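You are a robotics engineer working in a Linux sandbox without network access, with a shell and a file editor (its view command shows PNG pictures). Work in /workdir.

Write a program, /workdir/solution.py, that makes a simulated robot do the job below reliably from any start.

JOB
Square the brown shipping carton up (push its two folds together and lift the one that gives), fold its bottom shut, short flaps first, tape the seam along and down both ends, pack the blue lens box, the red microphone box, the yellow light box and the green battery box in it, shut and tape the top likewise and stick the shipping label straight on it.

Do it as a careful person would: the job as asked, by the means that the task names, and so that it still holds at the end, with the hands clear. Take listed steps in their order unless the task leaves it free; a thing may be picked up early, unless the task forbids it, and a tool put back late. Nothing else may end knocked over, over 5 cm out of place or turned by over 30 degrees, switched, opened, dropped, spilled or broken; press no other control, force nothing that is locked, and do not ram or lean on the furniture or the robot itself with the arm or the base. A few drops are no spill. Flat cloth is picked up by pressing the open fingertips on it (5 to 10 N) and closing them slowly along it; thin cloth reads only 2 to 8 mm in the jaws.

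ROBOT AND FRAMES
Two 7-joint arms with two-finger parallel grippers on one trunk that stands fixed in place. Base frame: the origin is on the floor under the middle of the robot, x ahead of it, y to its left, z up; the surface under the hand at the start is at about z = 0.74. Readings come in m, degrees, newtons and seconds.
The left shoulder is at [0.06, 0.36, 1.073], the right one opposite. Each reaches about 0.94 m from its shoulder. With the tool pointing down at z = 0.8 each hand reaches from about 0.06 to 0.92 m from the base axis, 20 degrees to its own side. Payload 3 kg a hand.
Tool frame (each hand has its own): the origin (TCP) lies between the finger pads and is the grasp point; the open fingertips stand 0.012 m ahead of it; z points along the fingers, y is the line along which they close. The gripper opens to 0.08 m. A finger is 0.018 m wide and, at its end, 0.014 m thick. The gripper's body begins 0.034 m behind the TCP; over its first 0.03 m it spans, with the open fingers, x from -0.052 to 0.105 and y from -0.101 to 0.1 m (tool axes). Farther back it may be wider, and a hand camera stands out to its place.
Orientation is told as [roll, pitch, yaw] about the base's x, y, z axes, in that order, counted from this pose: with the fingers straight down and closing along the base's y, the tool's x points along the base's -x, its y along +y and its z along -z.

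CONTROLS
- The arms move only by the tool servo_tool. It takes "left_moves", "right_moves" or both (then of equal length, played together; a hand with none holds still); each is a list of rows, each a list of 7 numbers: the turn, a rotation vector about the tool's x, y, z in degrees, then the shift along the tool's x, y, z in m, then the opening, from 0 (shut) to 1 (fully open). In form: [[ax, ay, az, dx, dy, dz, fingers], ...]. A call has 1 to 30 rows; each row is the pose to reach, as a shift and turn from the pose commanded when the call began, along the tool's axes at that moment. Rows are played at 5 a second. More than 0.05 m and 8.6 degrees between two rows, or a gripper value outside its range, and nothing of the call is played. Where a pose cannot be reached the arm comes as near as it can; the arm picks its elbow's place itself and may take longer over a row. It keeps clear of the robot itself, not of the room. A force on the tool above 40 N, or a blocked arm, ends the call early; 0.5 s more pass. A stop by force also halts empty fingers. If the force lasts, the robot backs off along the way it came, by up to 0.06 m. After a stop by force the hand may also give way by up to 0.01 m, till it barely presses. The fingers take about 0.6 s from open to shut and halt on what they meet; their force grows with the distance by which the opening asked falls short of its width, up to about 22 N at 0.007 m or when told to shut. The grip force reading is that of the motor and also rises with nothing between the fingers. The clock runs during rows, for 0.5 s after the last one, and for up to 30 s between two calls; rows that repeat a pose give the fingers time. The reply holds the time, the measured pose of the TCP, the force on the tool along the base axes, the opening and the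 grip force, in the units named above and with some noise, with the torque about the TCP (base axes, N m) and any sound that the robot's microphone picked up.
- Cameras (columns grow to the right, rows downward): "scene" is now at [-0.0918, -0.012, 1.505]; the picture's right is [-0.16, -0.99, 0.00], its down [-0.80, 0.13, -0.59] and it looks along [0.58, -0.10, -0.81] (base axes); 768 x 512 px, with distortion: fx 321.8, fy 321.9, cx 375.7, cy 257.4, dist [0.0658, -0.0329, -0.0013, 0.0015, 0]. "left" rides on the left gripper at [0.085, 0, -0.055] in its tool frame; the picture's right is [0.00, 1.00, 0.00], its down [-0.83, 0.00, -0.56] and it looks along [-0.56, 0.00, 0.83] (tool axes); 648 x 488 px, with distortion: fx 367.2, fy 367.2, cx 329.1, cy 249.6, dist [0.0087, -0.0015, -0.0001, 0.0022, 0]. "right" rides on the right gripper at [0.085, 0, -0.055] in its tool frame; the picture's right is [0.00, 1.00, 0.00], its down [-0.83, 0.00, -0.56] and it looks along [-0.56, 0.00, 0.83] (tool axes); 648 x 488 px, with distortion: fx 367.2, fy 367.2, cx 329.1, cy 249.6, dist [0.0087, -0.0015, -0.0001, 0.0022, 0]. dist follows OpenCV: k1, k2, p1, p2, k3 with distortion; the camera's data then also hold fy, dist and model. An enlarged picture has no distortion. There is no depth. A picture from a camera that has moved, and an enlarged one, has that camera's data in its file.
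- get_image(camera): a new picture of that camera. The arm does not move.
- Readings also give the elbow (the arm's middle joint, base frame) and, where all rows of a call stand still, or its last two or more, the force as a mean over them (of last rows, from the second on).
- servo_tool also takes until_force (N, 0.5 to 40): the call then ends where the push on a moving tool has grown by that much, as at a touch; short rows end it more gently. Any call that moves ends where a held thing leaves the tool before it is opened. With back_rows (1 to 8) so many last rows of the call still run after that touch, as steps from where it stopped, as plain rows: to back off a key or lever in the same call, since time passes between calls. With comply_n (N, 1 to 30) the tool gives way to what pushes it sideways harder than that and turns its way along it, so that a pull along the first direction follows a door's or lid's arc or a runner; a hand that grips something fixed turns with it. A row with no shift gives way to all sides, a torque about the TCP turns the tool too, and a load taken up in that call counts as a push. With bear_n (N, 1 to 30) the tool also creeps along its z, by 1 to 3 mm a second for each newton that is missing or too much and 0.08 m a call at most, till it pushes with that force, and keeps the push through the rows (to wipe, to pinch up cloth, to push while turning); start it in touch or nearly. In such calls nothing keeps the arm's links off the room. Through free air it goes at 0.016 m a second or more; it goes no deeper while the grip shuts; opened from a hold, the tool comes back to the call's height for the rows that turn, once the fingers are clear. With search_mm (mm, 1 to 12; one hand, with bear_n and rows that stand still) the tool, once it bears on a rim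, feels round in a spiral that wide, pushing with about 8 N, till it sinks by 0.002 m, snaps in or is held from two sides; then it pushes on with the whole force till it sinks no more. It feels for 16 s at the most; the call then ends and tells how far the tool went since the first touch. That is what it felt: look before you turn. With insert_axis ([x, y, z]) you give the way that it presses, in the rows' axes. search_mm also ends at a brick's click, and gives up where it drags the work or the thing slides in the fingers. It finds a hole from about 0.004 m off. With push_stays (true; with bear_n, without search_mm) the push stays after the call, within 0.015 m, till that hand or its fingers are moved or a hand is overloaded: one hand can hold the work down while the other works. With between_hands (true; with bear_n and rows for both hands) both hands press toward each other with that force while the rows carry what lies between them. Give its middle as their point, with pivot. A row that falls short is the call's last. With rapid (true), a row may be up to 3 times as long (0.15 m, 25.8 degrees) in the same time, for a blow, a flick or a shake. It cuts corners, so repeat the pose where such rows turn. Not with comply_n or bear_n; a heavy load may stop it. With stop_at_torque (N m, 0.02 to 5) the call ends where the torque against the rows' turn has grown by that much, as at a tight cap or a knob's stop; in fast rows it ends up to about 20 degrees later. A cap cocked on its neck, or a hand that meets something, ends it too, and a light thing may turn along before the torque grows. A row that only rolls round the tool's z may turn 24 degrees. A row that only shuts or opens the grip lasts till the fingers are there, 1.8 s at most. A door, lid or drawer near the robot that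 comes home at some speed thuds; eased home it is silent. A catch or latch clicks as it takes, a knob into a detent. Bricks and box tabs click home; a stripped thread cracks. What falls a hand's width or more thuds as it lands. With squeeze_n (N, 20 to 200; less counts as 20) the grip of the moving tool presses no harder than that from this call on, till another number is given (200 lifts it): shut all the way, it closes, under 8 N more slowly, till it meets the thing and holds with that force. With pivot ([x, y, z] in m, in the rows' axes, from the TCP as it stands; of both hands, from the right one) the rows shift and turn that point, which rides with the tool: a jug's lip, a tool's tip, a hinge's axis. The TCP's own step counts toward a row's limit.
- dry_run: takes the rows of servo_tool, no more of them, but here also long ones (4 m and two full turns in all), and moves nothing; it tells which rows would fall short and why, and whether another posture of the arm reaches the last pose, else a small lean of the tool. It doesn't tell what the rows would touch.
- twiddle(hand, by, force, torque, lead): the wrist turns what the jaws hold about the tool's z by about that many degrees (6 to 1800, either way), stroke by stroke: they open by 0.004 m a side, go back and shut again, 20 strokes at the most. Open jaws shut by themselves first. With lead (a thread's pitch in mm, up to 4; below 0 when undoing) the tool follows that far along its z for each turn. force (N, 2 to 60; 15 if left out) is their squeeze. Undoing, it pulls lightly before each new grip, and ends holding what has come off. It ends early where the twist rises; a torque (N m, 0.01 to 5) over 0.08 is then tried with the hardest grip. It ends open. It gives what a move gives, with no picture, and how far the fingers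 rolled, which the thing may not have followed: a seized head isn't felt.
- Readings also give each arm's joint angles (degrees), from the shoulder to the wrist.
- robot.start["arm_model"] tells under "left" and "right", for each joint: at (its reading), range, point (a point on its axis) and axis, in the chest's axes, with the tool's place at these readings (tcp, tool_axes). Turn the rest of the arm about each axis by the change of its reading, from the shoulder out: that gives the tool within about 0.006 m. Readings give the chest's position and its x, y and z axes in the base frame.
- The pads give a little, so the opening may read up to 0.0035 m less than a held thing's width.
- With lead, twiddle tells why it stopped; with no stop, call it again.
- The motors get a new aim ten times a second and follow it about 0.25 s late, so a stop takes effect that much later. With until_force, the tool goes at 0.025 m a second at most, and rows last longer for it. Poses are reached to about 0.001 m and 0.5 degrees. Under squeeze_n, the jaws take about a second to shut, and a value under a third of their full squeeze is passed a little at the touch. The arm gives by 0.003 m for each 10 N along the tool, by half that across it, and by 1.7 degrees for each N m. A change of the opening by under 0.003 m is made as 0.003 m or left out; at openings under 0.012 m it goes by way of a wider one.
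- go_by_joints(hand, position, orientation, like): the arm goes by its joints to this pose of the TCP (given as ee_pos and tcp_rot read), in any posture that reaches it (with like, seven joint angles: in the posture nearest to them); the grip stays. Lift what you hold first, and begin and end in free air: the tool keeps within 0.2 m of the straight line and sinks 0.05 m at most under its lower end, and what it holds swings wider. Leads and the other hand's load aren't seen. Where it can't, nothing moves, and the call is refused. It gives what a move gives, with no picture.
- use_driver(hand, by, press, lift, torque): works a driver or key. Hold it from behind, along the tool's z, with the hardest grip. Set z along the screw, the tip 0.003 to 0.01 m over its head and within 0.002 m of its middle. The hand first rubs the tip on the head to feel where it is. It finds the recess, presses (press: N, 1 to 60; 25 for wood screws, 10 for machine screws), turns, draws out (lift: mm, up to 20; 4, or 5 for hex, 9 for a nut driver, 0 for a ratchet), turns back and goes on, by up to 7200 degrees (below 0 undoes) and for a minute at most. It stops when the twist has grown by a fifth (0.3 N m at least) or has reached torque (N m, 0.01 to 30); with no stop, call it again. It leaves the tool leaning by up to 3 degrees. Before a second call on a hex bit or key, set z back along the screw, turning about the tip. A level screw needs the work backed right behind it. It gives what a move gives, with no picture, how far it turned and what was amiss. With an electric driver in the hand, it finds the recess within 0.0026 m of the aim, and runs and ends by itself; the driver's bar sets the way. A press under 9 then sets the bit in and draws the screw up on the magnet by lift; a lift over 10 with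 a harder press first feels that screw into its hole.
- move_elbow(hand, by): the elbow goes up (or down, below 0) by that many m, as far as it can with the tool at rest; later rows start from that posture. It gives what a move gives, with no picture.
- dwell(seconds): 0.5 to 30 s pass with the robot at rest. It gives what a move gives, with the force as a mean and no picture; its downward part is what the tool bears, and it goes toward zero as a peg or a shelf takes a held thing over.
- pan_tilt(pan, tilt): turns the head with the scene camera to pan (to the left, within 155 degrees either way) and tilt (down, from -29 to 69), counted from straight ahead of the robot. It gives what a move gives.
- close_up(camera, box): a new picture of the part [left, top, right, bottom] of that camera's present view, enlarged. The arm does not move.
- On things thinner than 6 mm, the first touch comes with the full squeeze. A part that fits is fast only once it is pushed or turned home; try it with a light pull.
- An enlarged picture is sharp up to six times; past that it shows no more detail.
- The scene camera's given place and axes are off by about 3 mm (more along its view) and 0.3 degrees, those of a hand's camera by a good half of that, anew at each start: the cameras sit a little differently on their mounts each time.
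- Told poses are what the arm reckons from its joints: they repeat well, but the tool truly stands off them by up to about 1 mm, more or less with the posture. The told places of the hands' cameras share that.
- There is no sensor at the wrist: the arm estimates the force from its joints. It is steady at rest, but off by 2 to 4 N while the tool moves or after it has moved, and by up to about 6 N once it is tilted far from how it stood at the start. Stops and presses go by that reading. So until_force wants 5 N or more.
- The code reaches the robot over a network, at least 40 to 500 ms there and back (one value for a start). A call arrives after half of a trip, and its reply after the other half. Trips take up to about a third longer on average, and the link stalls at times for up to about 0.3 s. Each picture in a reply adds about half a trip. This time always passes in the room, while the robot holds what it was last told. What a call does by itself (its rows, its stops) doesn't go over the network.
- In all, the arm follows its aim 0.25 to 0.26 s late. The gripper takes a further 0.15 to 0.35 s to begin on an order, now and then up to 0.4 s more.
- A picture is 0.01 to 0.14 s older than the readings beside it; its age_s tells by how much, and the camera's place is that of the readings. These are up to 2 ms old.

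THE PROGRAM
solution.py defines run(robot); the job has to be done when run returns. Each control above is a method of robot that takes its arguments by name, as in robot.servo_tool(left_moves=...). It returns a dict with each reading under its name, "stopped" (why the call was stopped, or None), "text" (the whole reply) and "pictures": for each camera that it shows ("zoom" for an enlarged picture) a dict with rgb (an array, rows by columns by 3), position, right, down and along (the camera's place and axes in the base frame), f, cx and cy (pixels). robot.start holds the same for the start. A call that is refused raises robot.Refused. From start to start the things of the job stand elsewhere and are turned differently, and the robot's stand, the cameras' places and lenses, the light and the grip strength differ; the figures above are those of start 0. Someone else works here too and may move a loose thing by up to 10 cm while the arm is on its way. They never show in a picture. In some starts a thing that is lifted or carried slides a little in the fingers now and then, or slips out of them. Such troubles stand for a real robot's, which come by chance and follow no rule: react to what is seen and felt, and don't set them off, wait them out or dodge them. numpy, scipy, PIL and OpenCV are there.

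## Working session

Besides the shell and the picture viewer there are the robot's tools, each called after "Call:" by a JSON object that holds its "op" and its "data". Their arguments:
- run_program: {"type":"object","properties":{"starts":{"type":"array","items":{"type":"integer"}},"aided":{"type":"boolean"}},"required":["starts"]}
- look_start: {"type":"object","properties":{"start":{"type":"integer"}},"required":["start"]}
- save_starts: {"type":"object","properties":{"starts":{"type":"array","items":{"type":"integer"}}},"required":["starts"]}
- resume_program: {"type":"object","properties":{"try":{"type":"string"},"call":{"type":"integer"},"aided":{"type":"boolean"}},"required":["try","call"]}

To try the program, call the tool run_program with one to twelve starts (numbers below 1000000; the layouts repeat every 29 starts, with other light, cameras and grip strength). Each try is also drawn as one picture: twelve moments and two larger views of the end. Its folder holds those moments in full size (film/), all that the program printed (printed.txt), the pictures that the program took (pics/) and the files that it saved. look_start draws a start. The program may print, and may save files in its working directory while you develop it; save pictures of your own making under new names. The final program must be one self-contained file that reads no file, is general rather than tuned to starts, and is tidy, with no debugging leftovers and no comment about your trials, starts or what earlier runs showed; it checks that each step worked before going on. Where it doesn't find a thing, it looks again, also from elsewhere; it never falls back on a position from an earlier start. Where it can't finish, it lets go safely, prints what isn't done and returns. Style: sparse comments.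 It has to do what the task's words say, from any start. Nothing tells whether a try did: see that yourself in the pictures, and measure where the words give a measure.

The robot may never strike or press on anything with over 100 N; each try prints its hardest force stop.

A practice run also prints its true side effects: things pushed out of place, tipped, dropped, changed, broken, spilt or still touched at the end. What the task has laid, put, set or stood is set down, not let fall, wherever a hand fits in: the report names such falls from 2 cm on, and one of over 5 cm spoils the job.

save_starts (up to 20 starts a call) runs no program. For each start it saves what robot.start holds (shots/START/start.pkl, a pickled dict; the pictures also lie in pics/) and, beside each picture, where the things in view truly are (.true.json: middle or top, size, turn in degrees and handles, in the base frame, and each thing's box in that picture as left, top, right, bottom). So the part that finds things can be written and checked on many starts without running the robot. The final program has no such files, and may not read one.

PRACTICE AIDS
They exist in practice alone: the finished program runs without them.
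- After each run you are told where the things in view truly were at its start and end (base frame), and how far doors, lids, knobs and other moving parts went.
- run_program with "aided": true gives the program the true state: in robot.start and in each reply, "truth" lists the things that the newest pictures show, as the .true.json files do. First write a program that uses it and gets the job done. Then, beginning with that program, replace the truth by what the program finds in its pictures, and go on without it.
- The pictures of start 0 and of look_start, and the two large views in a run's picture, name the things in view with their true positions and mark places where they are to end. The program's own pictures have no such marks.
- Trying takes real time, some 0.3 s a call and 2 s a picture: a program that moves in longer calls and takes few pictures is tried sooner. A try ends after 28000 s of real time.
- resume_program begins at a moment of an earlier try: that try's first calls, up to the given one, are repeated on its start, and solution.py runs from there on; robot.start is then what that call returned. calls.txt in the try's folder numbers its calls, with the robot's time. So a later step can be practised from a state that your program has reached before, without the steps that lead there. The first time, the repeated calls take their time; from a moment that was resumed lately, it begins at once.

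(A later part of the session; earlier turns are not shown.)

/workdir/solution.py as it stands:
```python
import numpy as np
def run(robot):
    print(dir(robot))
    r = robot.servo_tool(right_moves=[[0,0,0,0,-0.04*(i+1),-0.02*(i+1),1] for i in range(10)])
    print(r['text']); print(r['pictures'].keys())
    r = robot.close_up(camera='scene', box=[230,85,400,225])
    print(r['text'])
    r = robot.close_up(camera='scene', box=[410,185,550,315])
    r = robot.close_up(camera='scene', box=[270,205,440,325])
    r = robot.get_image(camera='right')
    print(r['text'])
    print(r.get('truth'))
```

Call:
{"op": "run_program", "data": {"starts": [0], "aided": true}}

```text
start 0: the program ran to its end; ended at 3 s after 5 calls; force stops 0; side effects: none; picture: runs/004_start0/film.png
truly, at the start (base frame, m): brown shipping carton middle [0.461, 0.018, 0.742], turned -109.0 degrees; blue lens box middle [0.522, 0.321, 0.766], turned -88.0 degrees; brown shipping carton inside top [0.419, 0.032, 0.824], turned -109.0 degrees; red microphone box middle [0.493, 0.233, 0.76], turned -4.0 degrees; yellow light box middle [0.389, 0.326, 0.759], turned 1.0 degrees; green battery box middle [0.37, 0.237, 0.758], turned -7.0 degrees; shipping label middle [0.492, -0.463, 0.825], turned -92.0 degrees; brown shipping carton back top flap middle [0.497, -0.163, 0.752], turned to -0.2 degrees (shut 90.0, open 0.0); brown shipping carton back wall middle [0.41, -0.133, 0.751], turned to 178.0 degrees (shut 90.0, open 0.0); brown shipping carton front top flap middle [0.548, -0.011, 0.742], turned to 0.0 degrees (shut 90.0, open 0.0); brown shipping carton left top flap middle [0.554, 0.019, 0.749], turned to 0.0 degrees (shut 90.0, open 0.0); brown shipping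 carton left wall middle [0.471, 0.047, 0.748], turned to 2.0 degrees (shut 90.0, open 0.0); brown shipping carton back bottom flap middle [0.324, -0.104, 0.751], turned to 0.0 degrees (shut 90.0, open 0.0); brown shipping carton front bottom flap middle [0.375, 0.047, 0.742], turned to 0.0 degrees (shut 90.0, open 0.0); brown shipping carton left bottom flap middle [0.388, 0.075, 0.748], turned to 0.0 degrees (shut 90.0, open 0.0); shallow goods tray middle [0.443, 0.281, 0.747], turned -92.0 degrees
truly, at the end (base frame, m): brown shipping carton middle [0.461, 0.018, 0.742], turned -109.0 degrees; blue lens box middle [0.522, 0.321, 0.766], turned -88.0 degrees; brown shipping carton inside top [0.419, 0.032, 0.824], turned -109.0 degrees; red microphone box middle [0.493, 0.233, 0.76], turned -4.0 degrees; yellow light box middle [0.389, 0.326, 0.759], turned 1.0 degrees; green battery box middle [0.37, 0.237, 0.758], turned -7.0 degrees; shipping label middle [0.492, -0.463, 0.825], turned -92.0 degrees; shallow goods tray middle [0.443, 0.281, 0.747], turned -92.0 degrees; label feeder middle [0.518, -0.464, 0.787], turned -92.0 degrees; brown shipping carton left wall middle [0.471, 0.047, 0.748], turned to 2.0 degrees (shut 90.0, open 0.0); lilac t-shirt middle [0.768, 0.608, 0.784], its own corners (two of the hem, then the upper outer ends) [[0.862, 0.616, 0.743], [0.757, 0.589, 0.742], [0.849, 0.737, 0.752], [0.837, 0.548, 0.741]], the middle of its top edge [0.658, 0.64, 0.744], 12% lying open; brown shipping carton left top flap middle [0.554, 0.019, 0.749], turned to 0.0 degrees (shut 90.0, open 0.0); brown shipping carton left bottom flap middle [0.388, 0.075, 0.748], turned to 0.0 degrees (shut 90.0, open 0.0); red tape gun middle [0.435, -0.337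, 0.779], turned -2.0 degrees; carton leaflet middle [0.828, 0.017, 0.873], turned -73.0 degrees
truly, parts that move: brown shipping carton back top flap turns from 90 (shut) to 0 (open) degrees: -0.2 at the start, -0.2 to -0.2 on the way, -0.2 at the end; brown shipping carton back wall turns from 90 (shut) to 0 (open) degrees: 178 at the start, 178 to 178 on the way, 178 at the end; brown shipping carton front top flap turns from 90 (shut) to 0 (open) degrees: 0 at the start, 0 to 0 on the way, 0 at the end; brown shipping carton left top flap turns from 90 (shut) to 0 (open) degrees: 0 at the start, 0 to 0 on the way, 0 at the end; brown shipping carton left wall turns from 90 (shut) to 0 (open) degrees: 2 at the start, 2 to 2 on the way, 2 at the end; brown shipping carton back bottom flap turns from 90 (shut) to 0 (open) degrees: 0 at the start, 0 to 0 on the way, 0 at the end; brown shipping carton front bottom flap turns from 90 (shut) to 0 (open) degrees: 0 at the start, 0 to 0 on the way, 0 at the end; brown shipping carton left bottom flap turns from 90 (shut) to 0 (open) degrees: 0 at the start, 0 to 0 on the way, 0 at the end
, 'foot_top_z': [0.74, 0.744]}, {'name': 'blue lens box', 'centre': [0.522, 0.321, 0.766], 'size': [0.058, 0.058, 0.044], 'yaw': -88.0, 'tilt': 0, 'foot_top_z': [0.744, 0.788]}, {'name': 'brown shipping carton inside', 'top': [0.419, 0.032, 0.824], 'size': [0.208, 0.148], 'yaw': -109.0}, {'name': 'red microphone box', 'centre': [0.493, 0.233, 0.76], 'size': [0.1, 0.044, 0.032], 'yaw': -4.0, 'tilt': 0, 'foot_top_z': [0.744, 0.776]}, {'name': 'yellow light box', 'centre': [0.389, 0.326, 0.759], 'size': [0.085, 0.052, 0.03], 'yaw': 1.0, 'tilt': 0, 'foot_top_z': [0.744, 0.774]}, {'name': 'green battery box', 'centre': [0.37, 0.237, 0.758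], 'size': [0.066, 0.044, 0.028], 'yaw': -7.0, 'tilt': 0, 'foot_top_z': [0.744, 0.772]}, {'name': 'shipping label', 'centre': [0.492, -0.463, 0.825], 'size': [0.076, 0.114, 0.0], 'yaw': -92.0, 'tilt': 0, 'foot_top_z': [0.824, 0.826]}, {'name': 'shallow goods tray', 'centre': [0.443, 0.281, 0.747], 'size': [0.2, 0.26, 0.014], 'yaw': -92.0, 'tilt': 0, 'foot_top_z': [0.74, 0.754]}, {'name': 'label feeder', 'centre': [0.518, -0.464, 0.787], 'size': [0.12, 0.118, 0.075], 'yaw': -92.0, 'tilt': 0, 'foot_top_z': [0.75, 0.825]}, {'name': 'brown shipping carton left wall', 'centre': [0.471, 0.047, 0.748], 'moves': 'turns', 'axis': [-0.95, 0.32, 0.0], 'pivot': [0.445, -0.029, 0.75], 'now': 2.0, 'shut_open': [90.0, 0.0]}, {'name': 'lilac t-shirt', 'centre': [0.768, 0.608, 0.784], 'corners': [[0.683, 0.708, 0.742], [0.705, 0.532, 0.801], [0.858, 0.537, 0.743], [0.832, 0.755, 0.747]], 'top_z': 0.884, 'own_corners': [[0.862, 0.616, 0.743], [0.757, 0.589, 0.742], [0.849, 0.737, 0.752], [0.837, 0.548, 0.741]], 'lies_open': 0.12, 'neck': [0.658, 0.64, 0.744]}, {'name': 'brown shipping carton left top flap', 'centre': [0.554, 0.019, 0.749], 'handles': [[0.584, 0.008, 0.749]], 'moves': 'turns', 'axis': [0.32, 0.95, -0.03], 'pivot': [0.515, 0.032, 0.749], 'now': 0.0, 'shut_open': [90.0, 0.0]}, {'name': 'brown shipping carton left bottom flap', 'centre': [0.388, 0.075, 0.748], 'handles': [[0.349, 0.061, 0.749]], 'moves': 'turns', 'axis': [-0.32, -0.95, 0.03], 'pivot': [0.427, 0.062, 0.748], 'now': 0.0, 'shut_open': [90.0, 0.0]}, {'name': 'red tape gun', 'centre': [0.435, -0.337, 0.779], 'size': [0.307, 0.125, 0.058], 'yaw': -2.0, 'tilt': 0, 'foot_top_z': [0.75, 0.808], 'handles': [[0.341, -0.352, 0.779]]}, {'name': 'carton leaflet', 'centre': [0.828, 0.017, 0.873], 'size': [0.42, 0.193, 0.265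], 'yaw': -73.0, 'tilt': 0, 'foot_top_z': [0.74, 1.005]}]
```

```bash
cd /workdir; ls -R runs/004_start0; cat runs/004_start0/calls.txt; head -c 3500 runs/004_start0/printed.txt; cat runs/004_start0/pics/*zoom*.json | head -c 1000
```

```text
runs/004_start0:
calls.txt
film
film.png
pics
printed.txt
solution.py

runs/004_start0/film:
00_0s.png
01_0s.png
02_0s.png
03_0s.png
04_0s.png
05_0s.png
06_3s.png
07_3s.png
08_3s.png
09_3s.png
10_3s.png
11_3s.png

runs/004_start0/pics:
000_left.json
000_left.png
000_right.json
000_right.png
000_scene.json
000_scene.png
002_zoom.json
002_zoom.png
003_zoom.json
003_zoom.png
004_zoom.json
004_zoom.png
005_right.json
005_right.png
1 2.6 s servo_tool
2 2.7 s close_up
3 2.8 s close_up
4 2.9 s close_up
5 3.0 s get_image
['Refused', '__class__', '__delattr__', '__dict__', '__dir__', '__doc__', '__eq__', '__firstlineno__', '__format__', '__ge__', '__getattr__', '__getattribute__', '__getstate__', '__gt__', '__hash__', '__init__', '__init_subclass__', '__le__', '__lt__', '__module__', '__ne__', '__new__', '__reduce__', '__reduce_ex__', '__repr__', '__setattr__', '__sizeof__', '__static_attributes__', '__str__', '__subclasshook__', '__weakref__', '_answer', '_n', 'start']
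time: 2.6
left_ee_pos: [0.5884, 0.323, 1.0474]
left_tcp_rot: [0.0, 0.0, 0.1]
left_wrist_force: [-1.0, 0.1, 2.3]
left_ft_torque: [-0.02, 0.0, -0.06]
left_gripper_width: 0.0801
left_gripper_force: 0.1
left_joint angles: [3.4, -1.7, 0.6, 124.2, 0.0, 57.5, 4.1]
left_elbow: [0.1329, 0.3552, 1.391]
right_ee_pos: [0.4801, -0.4713, 1.1978]
right_tcp_rot: [0.1, 0.0, 0.1]
right_wrist_force: [1.4, 1.4, 0.3]
right_ft_torque: [-0.17, 0.17, 0.07]
right_gripper_width: 0.0801
right_gripper_force: 0.1
right_joint angles: [10.8, -24.7, -21.1, 123.5, -8.7, 79.9, -7.1]
right_elbow: [0.005, -0.4011, 1.3921]
right joints allow a turn about the tool's z of: [130.0, -250.0]
chest position: [0.0002, 0.0, 1.0729]
chest axes: [[1.0, -0.0001, -0.0001], [0.0001, 1.0, 0.0], [0.0001, 0.0, 1.0]]
head pan, tilt: [-9.4, 53.9]
dict_keys([])
3.73 times; it has an f, cx and cy of its own
taken
[{'name': 'brown shipping carton', 'centre': [0.461, 0.018, 0.742], 'size': [0.22, 0.101, 0.004], 'yaw': -109.0, 'tilt': 0, 'foot_top_z': [0.74, 0.744]}, {'name': 'blue lens box', 'centre': [0.522, 0.321, 0.766], 'size': [0.058, 0.058, 0.044], 'yaw': -88.0, 'tilt': 0, 'foot_top_z': [0.744, 0.788]}, {'name': 'brown shipping carton inside', 'top': [0.419, 0.032, 0.824], 'size': [0.208, 0.148], 'yaw': -109.0}, {'name': 'red microphone box', 'centre': [0.493, 0.233, 0.76], 'size': [0.1, 0.044, 0.032], 'yaw': -4.0, 'tilt': 0, 'foot_top_z': [0.744, 0.776]}, {'name': 'yellow light box', 'centre': [0.389, 0.326, 0.759], 'size': [0.085, 0.052, 0.03], 'yaw': 1.0, 'tilt': 0, 'foot_top_z': [0.744, 0.774]}, {'name': 'green battery box', 'centre': [0.37, 0.237, 0.758], 'size': [0.066, 0.044, 0.028], 'yaw': -7.0, 'tilt': 0, 'foot_top_z': [0.744, 0.772]}, {'name': 'shipping label', 'centre': [0.492, -0.463, 0.825], 'size': [0.076, 0.114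, 0.0], 'yaw': -92.0, 'tilt': 0, 'foot_top_z': [0.824, 0.826]}, {'name': 'shallow goods tray', 'centre': [0.443, 0.281, 0.747], 'size': [0.2, 0.26, 0.014], 'yaw': -92.0, 'tilt': 0, 'foot_top_z': [0.74, 0.754]}, {'name': 'label feeder', 'centre': [0.518, -0.464, 0.787], 'size': [0.12, 0.118, 0.075], 'yaw': -92.0, 'tilt': 0, 'foot_top_z': [0.75, 0.825]}, {'name': 'brown shipping carton left wall', 'centre': [0.471, 0.047, 0.748], 'moves': 'turns', 'axis': [-0.95, 0.32, 0.0], 'pivot': [0.445, -0.029, 0.75], 'now': 2.0, 'shut_open': [90.0, 0.0]}, {'name': 'lilac t-shirt', 'centre': [0.768, 0.608, 0.784], 'corners': [[0.683, 0.708, 0.742], [0.705, 0.532, 0.801], [0.858, 0.537, 0.743], [0.832, 0.755, 0.747]], 'top_z': 0.884, 'own_corners': [[0.862, 0.616, 0.743], [0.757, 0.589, 0.742], [0.849, 0.737, 0.752], [0.837, 0.548, 0.741]], 'lies_open': 0.12, 'neck': [0.658, 0.64, 0.744]}, {'name': 'brown shipping carton left top flap', 'centre': [0.554, 0.019, 0.749], 'handles': [[0.584, 0.008, 0.749]], 'moves': 'turns', 'axis': [0.32, 0.95, -0.03], 'pivot': [0.515, 0.032, 0.749], 'now': 0.0, 'shut_open': [90.0, 0.0]}, {'name': 'brown shipping carton left bottom flap', 'centre': [0.388, 0.075, 0.748], 'handles': [[0.349, 0.061, 0.749{"position": [-0.0918, -0.0122, 1.505], "right": [-0.164, -0.9865, -0.0002], "down": [-0.7973, 0.1327, -0.5888], "along": [0.5809, -0.0964, -0.8083], "f": 1200.2, "cx": 607.4, "cy": 631.0, "age_s": 0.038}{"position": [-0.0918, -0.0118, 1.505], "right": [-0.164, -0.9865, 0.0001], "down": [-0.7974, 0.1325, -0.5888], "along": [0.5808, -0.0966, -0.8083], "f": 1272.9, "cx": -21.9, "cy": 284.6, "age_s": 0.035}{"position": [-0.0918, -0.012, 1.505], "right": [-0.1639, -0.9865, 0.0], "down": [-0.7974, 0.1325, -0.5888], "along": [0.5808, -0.0965, -0.8083], "f": 1376.5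, "cx": 471.8, "cy": 223.4, "age_s": 0.022}
```

View /workdir/runs/004_start0/pics/002_zoom.png

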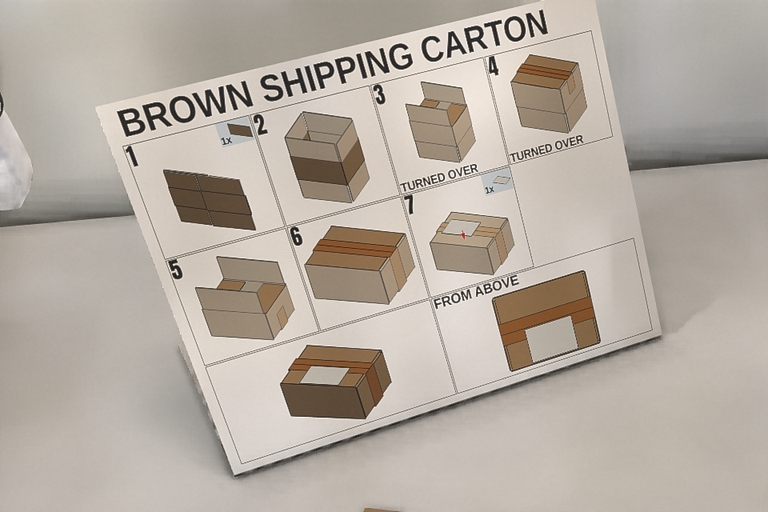

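View /workdir/runs/004_start0/pics/003_zoom.png

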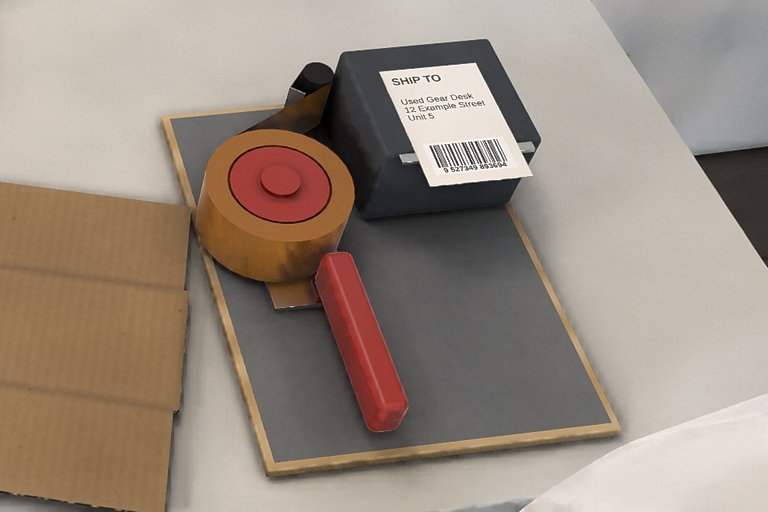

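View /workdir/runs/004_start0/pics/004_zoom.png

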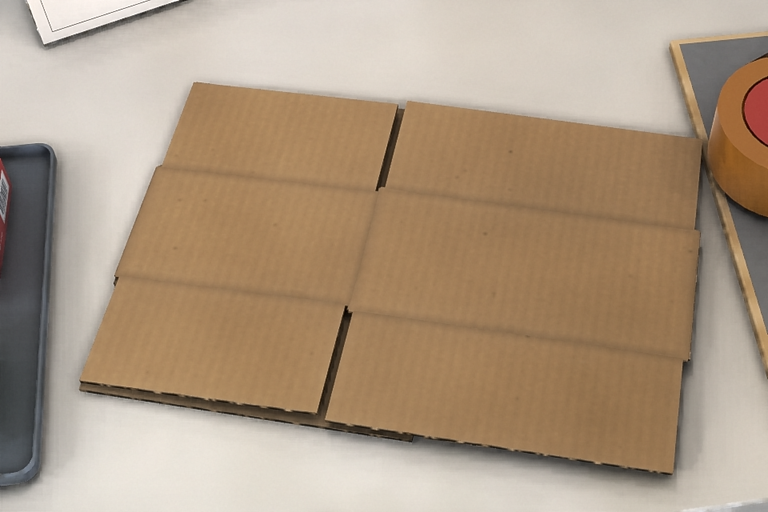

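View /workdir/runs/004_start0/film.png

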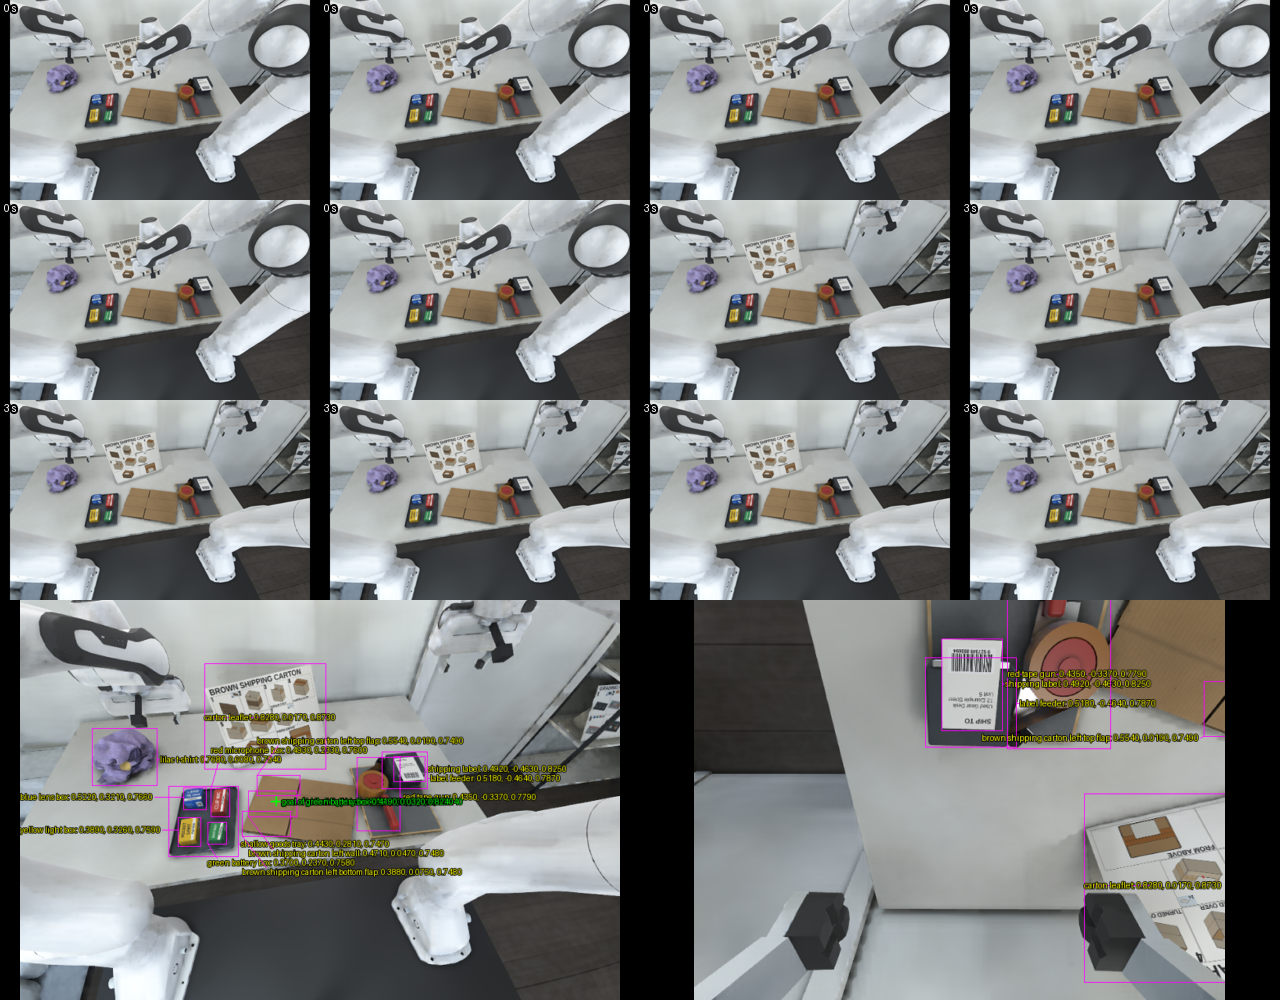

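```bash
cd /workdir; mkdir -p dev; cat > dev/core.py <<'EOF'
import math

import cv2
import numpy as np
from scipy.spatial.transform import Rotation

UP = np.array([0.0, 0.0, 1.0])
DOWN_POSE = np.diag([-1.0, 1.0, -1.0])
CAM_AT = np.array([0.085, 0.0, -0.055])
CAM_ALONG = np.array([-0.562, 0.0, 0.827])


class Failed(Exception):
    pass


def vec(*a):
    return np.array(a, float)


def unit(v):
    v = np.asarray(v, float)
    return v / np.linalg.norm(v)


def turn(axis, deg):
    return Rotation.from_rotvec(unit(axis) * math.radians(deg)).as_matrix()


def rotvec(R):
    return np.degrees(Rotation.from_matrix(R).as_rotvec())


def axes(z, y=None, x=None):
    """Tool orientation from the fingers' direction and one other axis."""
    z = unit(z)
    if y is None:
        y = np.cross(z, x)
    y = unit(y - np.dot(y, z) * z)
    return np.column_stack([np.cross(y, z), y, z])


def down(yaw=0.0):
    return turn(UP, yaw) @ DOWN_POSE


class Arm:
    def __init__(self, name):
        self.name = name
        self.p = self.R = self.g = None

    def read(self, reply):
        n = self.name
        self.at = np.array(reply[n + "_ee_pos"], float)
        self.rot = Rotation.from_euler("xyz", reply[n + "_tcp_rot"], degrees=True).as_matrix() @ DOWN_POSE
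        self.force = np.array(reply[n + "_wrist_force"], float)
        self.torque = np.array(reply[n + "_ft_torque"], float)
        self.width = float(reply[n + "_gripper_width"])
        self.joints = np.array(reply[n + "_joint angles"], float)

    def sync(self):
        self.p, self.R = self.at.copy(), self.rot.copy()


class Rig:
    def __init__(self, robot):
        self.robot = robot
        self.left, self.right = Arm("left"), Arm("right")
        self.arms = (self.left, self.right)
        self.take(robot.start)
        for a in self.arms:
            a.sync()
            a.g = min(1.0, a.width / 0.08)

    def take(self, reply):
        self.reply = reply
        if "left_ee_pos" in reply:
            for a in self.arms:
                a.read(reply)
        return reply

    def move(self, paths, speed=0.2, spin=40.0, hold=0, **options):
        """Play waypoints (p, R, g; None keeps) for one or both arms; returns why it stopped, or None."""
        arms = list(paths)
        count = max(len(w) for w in paths.values())
        now = {a: (a.p, a.R, a.g) for a in arms}
        rows = {a: [] for a in arms}
        for i in range(count):
            goal, n = {}, 1
            for a in arms:
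                w = paths[a][i] if i < len(paths[a]) else ()
                w = tuple(w) + (None,) * (3 - len(w))
                goal[a] = tuple(o if v is None else v for v, o in zip(w, now[a]))
                n = max(n, math.ceil(np.linalg.norm(goal[a][0] - now[a][0]) / (speed * 0.2) - 1e-6),
                        math.ceil(np.linalg.norm(rotvec(goal[a][1] @ now[a][1].T)) / (spin * 0.2) - 1e-6))
            for a in arms:
                (p0, R0, g0), (p1, R1, g1) = now[a], goal[a]
                rv = np.radians(rotvec(R1 @ R0.T))
                for k in range(1, n + 1):
                    t = k / n
                    rows[a].append((p0 + (p1 - p0) * t, Rotation.from_rotvec(rv * t).as_matrix() @ R0, g1))
                now[a] = goal[a]
        for a in arms:
            rows[a] += [now[a]] * hold
        total = len(rows[arms[0]])
        size = math.ceil(total / math.ceil(total / 30))
        for s in range(0, total, size):
            stopped = self.play({a: rows[a][s:s + size] for a in arms}, options)
            if stopped:
                return stopped
        return None

    def play(self, rows, options):
        args = {}
        for a, part in rows.items():
            args[a.name + "_moves"] = [
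                [round(float(v), 5) for v in (*rotvec(a.R.T @ R), *(a.R.T @ (p - a.p)), g)] for p, R, g in part]
        reply = self.take(self.robot.servo_tool(**args, **options))
        for a, part in rows.items():
            a.p, a.R, a.g = part[-1]
            if reply["stopped"] or "bear_n" in options or "comply_n" in options:
                a.sync()
        return reply["stopped"]

    def go(self, arm, p=None, R=None, g=None, **options):
        return self.move({arm: [(p, R, g)]}, **options)

    def swing(self, arm, p, R, like=None):
        rpy = Rotation.from_matrix(R @ DOWN_POSE).as_euler("xyz", degrees=True)
        args = {} if like is None else {"like": [float(v) for v in like]}
        self.take(self.robot.go_by_joints(hand=arm.name, position=[float(v) for v in p],
                                          orientation=[float(v) for v in rpy], **args))
        arm.sync()

    def picture(self, camera, box=None):
        if box is None:
            return self.take(self.robot.get_image(camera=camera))["pictures"][camera]
        return self.take(self.robot.close_up(camera=camera, box=[int(round(v)) for v in box]))["pictures"]["zoom"]
EOF
cat > dev/dbg.py <<'EOF'
np.set_printoptions(precision=4, suppress=True, linewidth=200)
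def T(rig, name):
    for t in rig.reply.get('truth') or []:
        if t['name'] == name or t['name'] == 'brown shipping carton ' + name: return t
def view_pose(target, along, dist, y):
    along = unit(along); y = unit(np.asarray(y, float) - np.dot(y, along) * along)
    C = axes(along, y=y); Ct = axes(CAM_ALONG, y=vec(0, 1, 0))
    R = C @ Ct.T
    return np.asarray(target) - along * dist - R @ CAM_AT, R
def angles(rig):
    out = []
    for t in rig.reply.get('truth') or []:
        n = t['name'].replace('brown shipping carton', 'C')
        if 'now' in t: out.append(''.join(w[0] for w in n.split()[1:]) + '=%.0f' % t['now'])
        elif n == 'C': out.append('C%s y%.0f t%.0f' % (t['centre'], t['yaw'], t['tilt']))
    return ' '.join(sorted(out))
def st(rig, tag='', arms=None):
    s = '#%d %s ' % (rig.robot._n, tag)
    for a in arms or rig.arms:
        s += '%s%s e%.1f F%s w%.1f ' % (a.name[0].upper(), np.round(a.at, 3).tolist(), 1000 * np.linalg.norm(a.at - a.p), np.round(a.force).astype(int).tolist(), a.width * 1000)
    print(s, angles(rig), rig.reply.get('stopped') or '')
EOF
cat > mk.sh <<'EOF'
#!/bin/bash
cat dev/core.py dev/dbg.py "$@" > solution.py && python3 -m py_compile solution.py
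EOF
chmod +x mk.sh
cat > dev/e1.py <<'EOF'
def run(robot):
    rig = Rig(robot); L, R = rig.arms
    rig.move({R: [(vec(0.45,-0.45,1.2),)], L: [(vec(0.45,0.45,1.2),)]})
    for box in ([240,105,320,165],[290,85,375,150],[260,150,335,215],[315,130,395,200]):
        rig.picture('scene', box)
    g = vec(0.45,-0.337,0.779)
    for along, d, y in (((0,0,-1),0.32,(0,1,0)), ((0.3,0,-1),0.2,(0,1,0)), ((0,-1,-0.9),0.28,(1,0,0)), ((-1,-0.3,-0.9),0.28,(0,-1,0)), ((1,0,-0.7),0.3,(0,1,0)),((0,1,-1.3),0.3,(-1,0,0))):
        p, Rm = view_pose(g, along, d, y)
        try:
            rig.go(R, p=R.p*[1,1,0]+[0,0,1.15])
            rig.swing(R, p+[0,0,0.1], Rm); rig.go(R, p)
        except robot.Refused as e:
            print('refused', e); continue
        rig.picture('right'); st(rig, '', [R])
EOF
./mk.sh dev/e1.py
```

```text
(no output)
```

Call:
{"op": "run_program", "data": {"starts": [0], "aided": true}}

```text
start 0: the program ran to its end; ended at 34 s after 27 calls; force stops 0; side effects: none; picture: runs/005_start0/film.png
truly, at the start (base frame, m): brown shipping carton middle [0.461, 0.018, 0.742], turned -109.0 degrees; blue lens box middle [0.522, 0.321, 0.766], turned -88.0 degrees; brown shipping carton inside top [0.419, 0.032, 0.824], turned -109.0 degrees; red microphone box middle [0.493, 0.233, 0.76], turned -4.0 degrees; yellow light box middle [0.389, 0.326, 0.759], turned 1.0 degrees; green battery box middle [0.37, 0.237, 0.758], turned -7.0 degrees; shipping label middle [0.492, -0.463, 0.825], turned -92.0 degrees; brown shipping carton back top flap middle [0.497, -0.163, 0.752], turned to -0.2 degrees (shut 90.0, open 0.0); brown shipping carton back wall middle [0.41, -0.133, 0.751], turned to 178.0 degrees (shut 90.0, open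 0.0); brown shipping carton front top flap middle [0.548, -0.011, 0.742], turned to 0.0 degrees (shut 90.0, open 0.0); brown shipping carton left top flap middle [0.554, 0.019, 0.749], turned to 0.0 degrees (shut 90.0, open 0.0); brown shipping carton left wall middle [0.471, 0.047, 0.748], turned to 2.0 degrees (shut 90.0, open 0.0); brown shipping carton back bottom flap middle [0.324, -0.104, 0.751], turned to 0.0 degrees (shut 90.0, open 0.0); brown shipping carton front bottom flap middle [0.375, 0.047, 0.742], turned to 0.0 degrees (shut 90.0, open 0.0); brown shipping carton left bottom flap middle [0.388, 0.075, 0.748], turned to 0.0 degrees (shut 90.0, open 0.0); shallow goods tray middle [0.443, 0.281, 0.747], turned -92.0 degrees
truly, at the end (base frame, m): brown shipping carton middle [0.461, 0.018, 0.742], turned -109.0 degrees; blue lens box middle [0.522, 0.321, 0.766], turned -88.0 degrees; brown shipping carton inside top [0.419, 0.032, 0.824], turned -109.0 degrees; red microphone box middle [0.493, 0.233, 0.76], turned -4.0 degrees; yellow light box middle [0.389, 0.326, 0.759], turned 1.0 degrees; green battery box middle [0.37, 0.237, 0.758], turned -7.0 degrees; shipping label middle [0.492, -0.463, 0.825], turned -92.0 degrees; label feeder middle [0.518, -0.464, 0.787], turned -92.0 degrees; red tape gun middle [0.435, -0.337, 0.779], turned -2.0 degrees; packing tool board middle [0.434, -0.399, 0.745], turned -92.0 degrees; brown shipping carton back top flap middle [0.497, -0.163, 0.752], turned to -0.2 degrees (shut 90.0, open 0.0); brown shipping carton right wall middle [0.4, -0.162, 0.745], turned to 2.0 degrees (shut 90.0, open 0.0); brown shipping carton back wall middle [0.41, -0.133, 0.751], turned to 178.0 degrees (shut 90.0, open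 0.0); brown shipping carton right bottom flap middle [0.318, -0.134, 0.745], turned to -0.0 degrees (shut 90.0, open 0.0); brown shipping carton back bottom flap middle [0.324, -0.104, 0.751], turned to 0.0 degrees (shut 90.0, open 0.0)
truly, parts that move: brown shipping carton back top flap turns from 90 (shut) to 0 (open) degrees: -0.2 at the start, -0.2 to -0.2 on the way, -0.2 at the end; brown shipping carton back wall turns from 90 (shut) to 0 (open) degrees: 178 at the start, 178 to 178 on the way, 178 at the end; brown shipping carton front top flap turns from 90 (shut) to 0 (open) degrees: 0 at the start, 0 to 0 on the way, 0 at the end; brown shipping carton left top flap turns from 90 (shut) to 0 (open) degrees: 0 at the start, 0 to 0 on the way, 0 at the end; brown shipping carton left wall turns from 90 (shut) to 0 (open) degrees: 2 at the start, 2 to 2 on the way, 2 at the end; brown shipping carton back bottom flap turns from 90 (shut) to 0 (open) degrees: 0 at the start, 0 to 0 on the way, 0 at the end; brown shipping carton front bottom flap turns from 90 (shut) to 0 (open) degrees: 0 at the start, 0 to 0 on the way, 0 at the end; brown shipping carton left bottom flap turns from 90 (shut) to 0 (open) degrees: 0 at the start, 0 to 0 on the way, 0 at the end
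#10  R[0.488, -0.337, 1.005] e1.3 F[1, 1, 5] w80.1  C[0.461, 0.018, 0.742] y-109 t0 bbf=0 btf=-0 bw=178 rbf=-0 rtf=-0 rw=2 
#14  R[0.457, -0.337, 0.892] e0.3 F[1, 0, 4] w80.1  C[0.461, 0.018, 0.742] y-109 t0 bbf=0 btf=-0 bw=178 rbf=-0 rtf=-0 rw=2 
#18  R[0.45, -0.225, 0.932] e1.0 F[1, 0, 2] w80.1  C[0.461, 0.018, 0.742] y-109 t0 bbf=0 btf=-0 bw=178 ftf=0 ltf=0 lw=2 
#22  R[0.559, -0.296, 0.93] e1.0 F[0, 0, 2] w80.1  C[0.461, 0.018, 0.742] y-109 t0 bbf=0 btf=-0 bw=178 ftf=0 ltf=0 rtf=-0 
refused it found no way there; nothing moved
#28  R[0.45, -0.432, 0.968] e0.8 F[-1, 3, 2] w80.1  C[0.461, 0.018, 0.742] y-109 t0 bbf=0 btf=-0 bw=178 rbf=-0 rw=2
```

```bash
cd /workdir; cat > sheet.py <<'EOF'
import sys,cv2,numpy as np,glob,os
# usage: sheet.py out cols width files...
out,cols,w=sys.argv[1],int(sys.argv[2]),int(sys.argv[3]); fs=sys.argv[4:]
h=w*3//4 if not all(cv2.imread(f).shape[1]==768 for f in fs) else w*2//3
ims=[]
for f in fs:
    im=cv2.imread(f); s=min(w/im.shape[1],h/im.shape[0]); im=cv2.resize(im,None,fx=s,fy=s,interpolation=cv2.INTER_AREA if s<1 else cv2.INTER_CUBIC)
    c=np.zeros((h,w,3),np.uint8); c[:im.shape[0],:im.shape[1]]=im[:h,:w]
    cv2.putText(c,os.path.basename(f)[:-4],(4,16),0,0.55,(0,0,255),2); ims.append(c)
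while len(ims)%cols: ims.append(np.zeros_like(ims[0]))
cv2.imwrite(out,np.vstack([np.hstack(ims[i:i+cols]) for i in range(0,len(ims),cols)]))
EOF
ls runs/005_start0/pics/*.png; python3 sheet.py v/a.png 2 700 runs/005_start0/pics/*zoom.png; python3 sheet.py v/b.png 2 648 runs/005_start0/pics/0[0-9][1-9]_right.png
```

```text
runs/005_start0/pics/000_left.png
runs/005_start0/pics/000_right.png
runs/005_start0/pics/000_scene.png
runs/005_start0/pics/002_zoom.png
runs/005_start0/pics/003_zoom.png
runs/005_start0/pics/004_zoom.png
runs/005_start0/pics/005_zoom.png
runs/005_start0/pics/010_right.png
runs/005_start0/pics/015_right.png
runs/005_start0/pics/020_right.png
runs/005_start0/pics/025_right.png
runs/005_start0/pics/032_right.png
```

View /workdir/v/a.png

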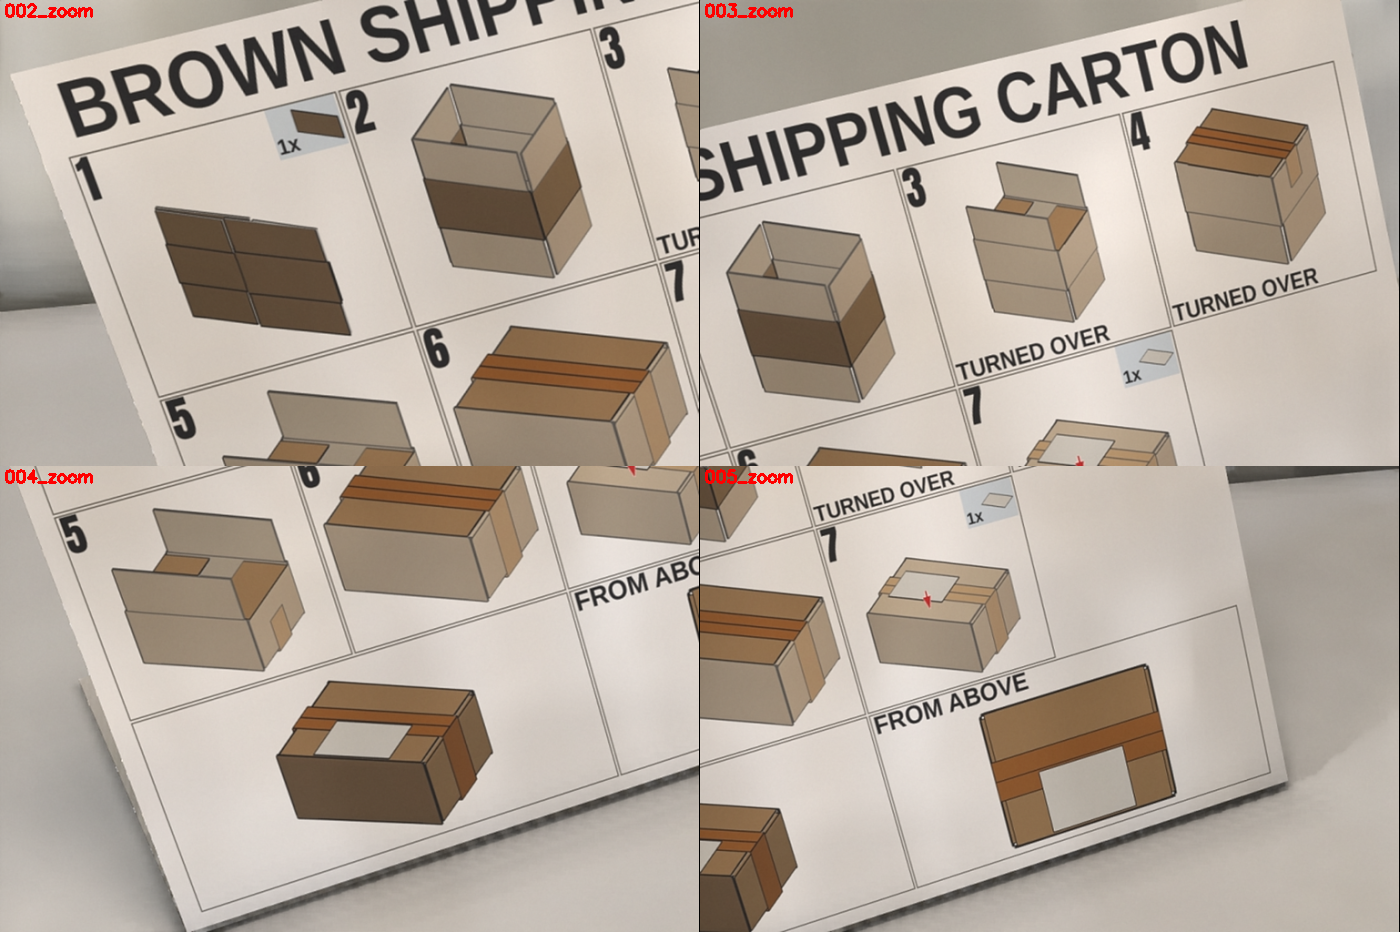

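View /workdir/v/b.png

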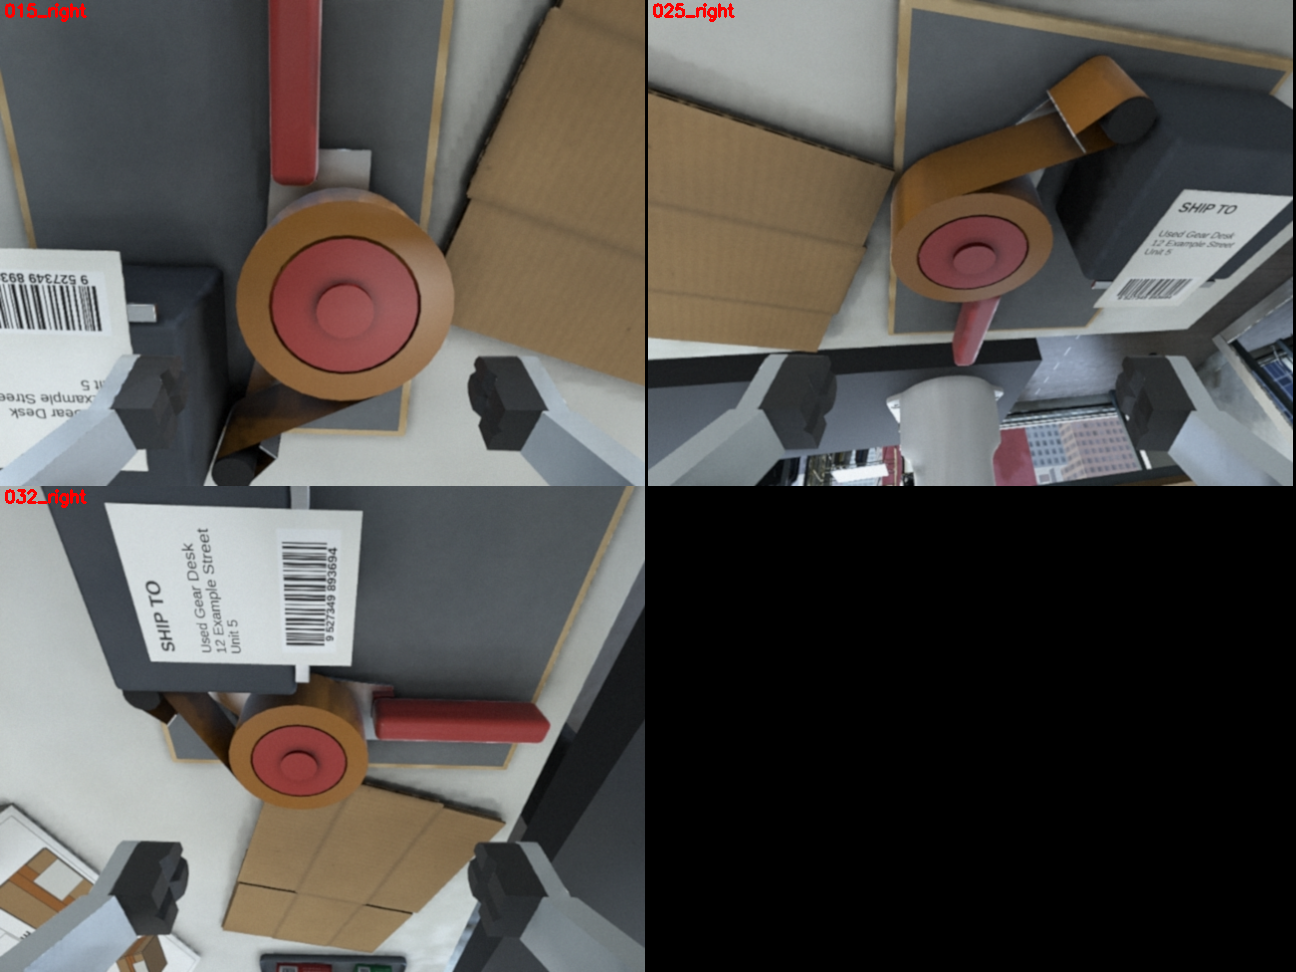

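```bash
cd /workdir; python3 sheet.py v/b.png 2 648 runs/005_start0/pics/0[12]0_right.png; cat runs/005_start0/calls.txt | tr '\n' ';'
```

```text
1 2.8 s servo_tool;2 2.9 s close_up;3 3.0 s close_up;4 3.1 s close_up;5 3.3 s close_up;6 4.3 s servo_tool;7 6.0 s go_by_joints;8 7.2 s servo_tool;9 7.2 s get_image;10 8.7 s servo_tool;11 10.4 s go_by_joints;12 11.6 s servo_tool;13 11.7 s get_image;14 13.7 s servo_tool;15 16.5 s go_by_joints;16 17.7 s servo_tool;17 17.8 s get_image;18 19.6 s servo_tool;19 26.2 s go_by_joints;20 27.5 s servo_tool;21 27.6 s get_image;22 29.4 s servo_tool;23 30.3 s servo_tool;24 32.5 s go_by_joints;25 33.7 s servo_tool;26 33.8 s get_image;
```

View /workdir/v/b.png

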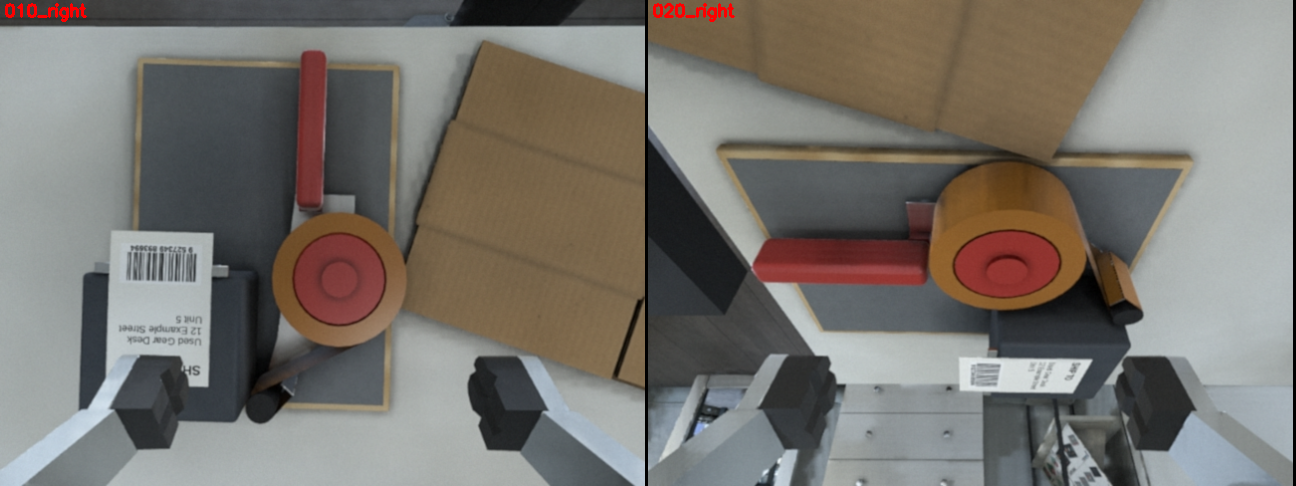

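```bash
cd /workdir; cat >> dev/core.py <<'EOF'


class View:
    def __init__(self, pic):
        self.rgb = pic["rgb"]
        self.at = np.array(pic["position"], float)
        u, _, vt = np.linalg.svd(np.column_stack([pic["right"], pic["down"], pic["along"]]))
        self.R = u @ vt
        self.K = np.array([[pic["f"], 0, pic["cx"]], [0, pic.get("fy", pic["f"]), pic["cy"]], [0, 0, 1.0]])
        self.dist = np.array(pic.get("dist", np.zeros(5)), float)

    def pixels(self, points):
        points = np.asarray(points, float)
        c = (points - self.at) @ self.R
        depth = np.maximum(c[..., 2], 1e-6)
        x, y = np.clip(c[..., 0] / depth, -1.6, 1.6), np.clip(c[..., 1] / depth, -1.6, 1.6)
        k1, k2, p1, p2, k3 = self.dist
        r2 = x * x + y * y
        k = 1 + r2 * (k1 + r2 * (k2 + r2 * k3))
        u = x * k + 2 * p1 * x * y + p2 * (r2 + 2 * x * x)
        v = y * k + p1 * (r2 + 2 * y * y) + 2 * p2 * x * y
        return np.stack([u * self.K[0, 0] + self.K[0, 2], v * self.K[1, 1] + self.K[1, 2]], -1)

    def rays(self, pixels):
        n = cv2.undistortPoints(np.asarray(pixels, float).reshape(-1, 1, 2), self.K, self.dist).reshape(-1, 2)
        return np.column_stack([n, np.ones(len(n))]) @ self.R.T

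    def on_plane(self, pixels, point, normal=UP):
        d = self.rays(pixels)
        return self.at + d * (np.dot(point - self.at, normal) / (d @ normal))[:, None]

    def sample(self, points, image=None):
        uv = self.pixels(points).astype(np.float32)
        return cv2.remap(self.rgb if image is None else image, uv[..., 0], uv[..., 1], cv2.INTER_LINEAR)
EOF
cat > tools.py <<'EOF'
import json,cv2,numpy as np,sys
exec(open('/workdir/dev/core.py').read())
np.set_printoptions(precision=4, suppress=True, linewidth=200)
def load(f):
    f=f[:-4] if f.endswith('.png') else f
    d=json.load(open(f+'.json')); d['rgb']=cv2.imread(f+'.png')[...,::-1].copy(); return View(d)
def tri(*obs):
    A=np.zeros((3,3));b=np.zeros(3)
    for v,px in obs:
        d=unit(v.rays([px])[0]); M=np.eye(3)-np.outer(d,d); A+=M; b+=M@v.at
    p=np.linalg.solve(A,b); return p,[np.round(v.pixels(p)-px,1) for v,px in obs]
def ortho(v,o,ex,ey,xr,yr,res,grid=0.01):
    xs=np.arange(xr[0],xr[1],res); ys=np.arange(yr[1],yr[0],-res)
    P=np.asarray(o,float)+xs[None,:,None]*np.asarray(ex,float)+ys[:,None,None]*np.asarray(ey,float)
    im=v.sample(P)[...,::-1].copy(); ov=im.copy()
    if grid:
        for x in np.arange(np.ceil(xr[0]/grid)*grid,xr[1],grid):
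            c=int(round((x-xr[0])/res)); cv2.line(ov,(c,0),(c,im.shape[0]),(0,255,255),1); cv2.putText(im,'%d'%round(x*1000),(c+2,12),0,0.38,(0,0,255),1)
        for y in np.arange(np.ceil(yr[0]/grid)*grid,yr[1],grid):
            c=int(round((yr[1]-y)/res)); cv2.line(ov,(0,c),(im.shape[1],c),(0,255,255),1); cv2.putText(im,'%d'%round(y*1000),(2,c-2),0,0.38,(0,0,255),1)
        im=cv2.addWeighted(im,0.75,ov,0.25,0)
    return im
EOF
cat > dev/e1.py <<'EOF'
def zoom_at(rig, cam, p, half):
    a = getattr(rig, cam)
    c = (np.asarray(p) - a.at - a.rot @ CAM_AT) @ (a.rot @ axes(CAM_ALONG, y=vec(0,1,0)))
    u, v = 329 + 367 * c[1] / c[2], 250 - 367 * c[0] / c[2]
    rig.picture(cam, [max(0,u - half), max(0,v - half * .75), min(648,u + half), min(488,v + half * .75)])
def run(robot):
    rig = Rig(robot); L, R = rig.arms
    rig.move({R: [(vec(0.45,-0.45,1.2),)], L: [(vec(0.45,0.45,1.2),)]})
    for g, along, d, y, h in (((0.565,-0.375,0.8),(0,0,-1),0.2,(0,1,0),80), ((0.46,-0.33,0.8),(0,0,-1),0.2,(0,1,0),160), ((0.34,-0.352,0.79),(0,0,-1),0.2,(0,1,0),160),
                              ((0.565,-0.375,0.785),(-0.6,-0.6,-0.7),0.22,(0,-1,0),90),((0.37,-0.352,0.78),(0,-1,-0.6),0.26,(1,0,0),160),((0.45,-0.463,0.82),(0.6,0.5,-0.5),0.24,(0,1,0),130)):
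        p, Rm = view_pose(g, along, d, y)
        try:
            rig.go(R, p=R.p*[1,1,0]+[0,0,1.15])
            rig.swing(R, p+[0,0,0.1], Rm); rig.go(R, p)
        except robot.Refused as e:
            print('refused', e); continue
        zoom_at(rig, 'right', g, h); st(rig, '', [R])
EOF
./mk.sh dev/e1.py
```

```text
(no output)
```

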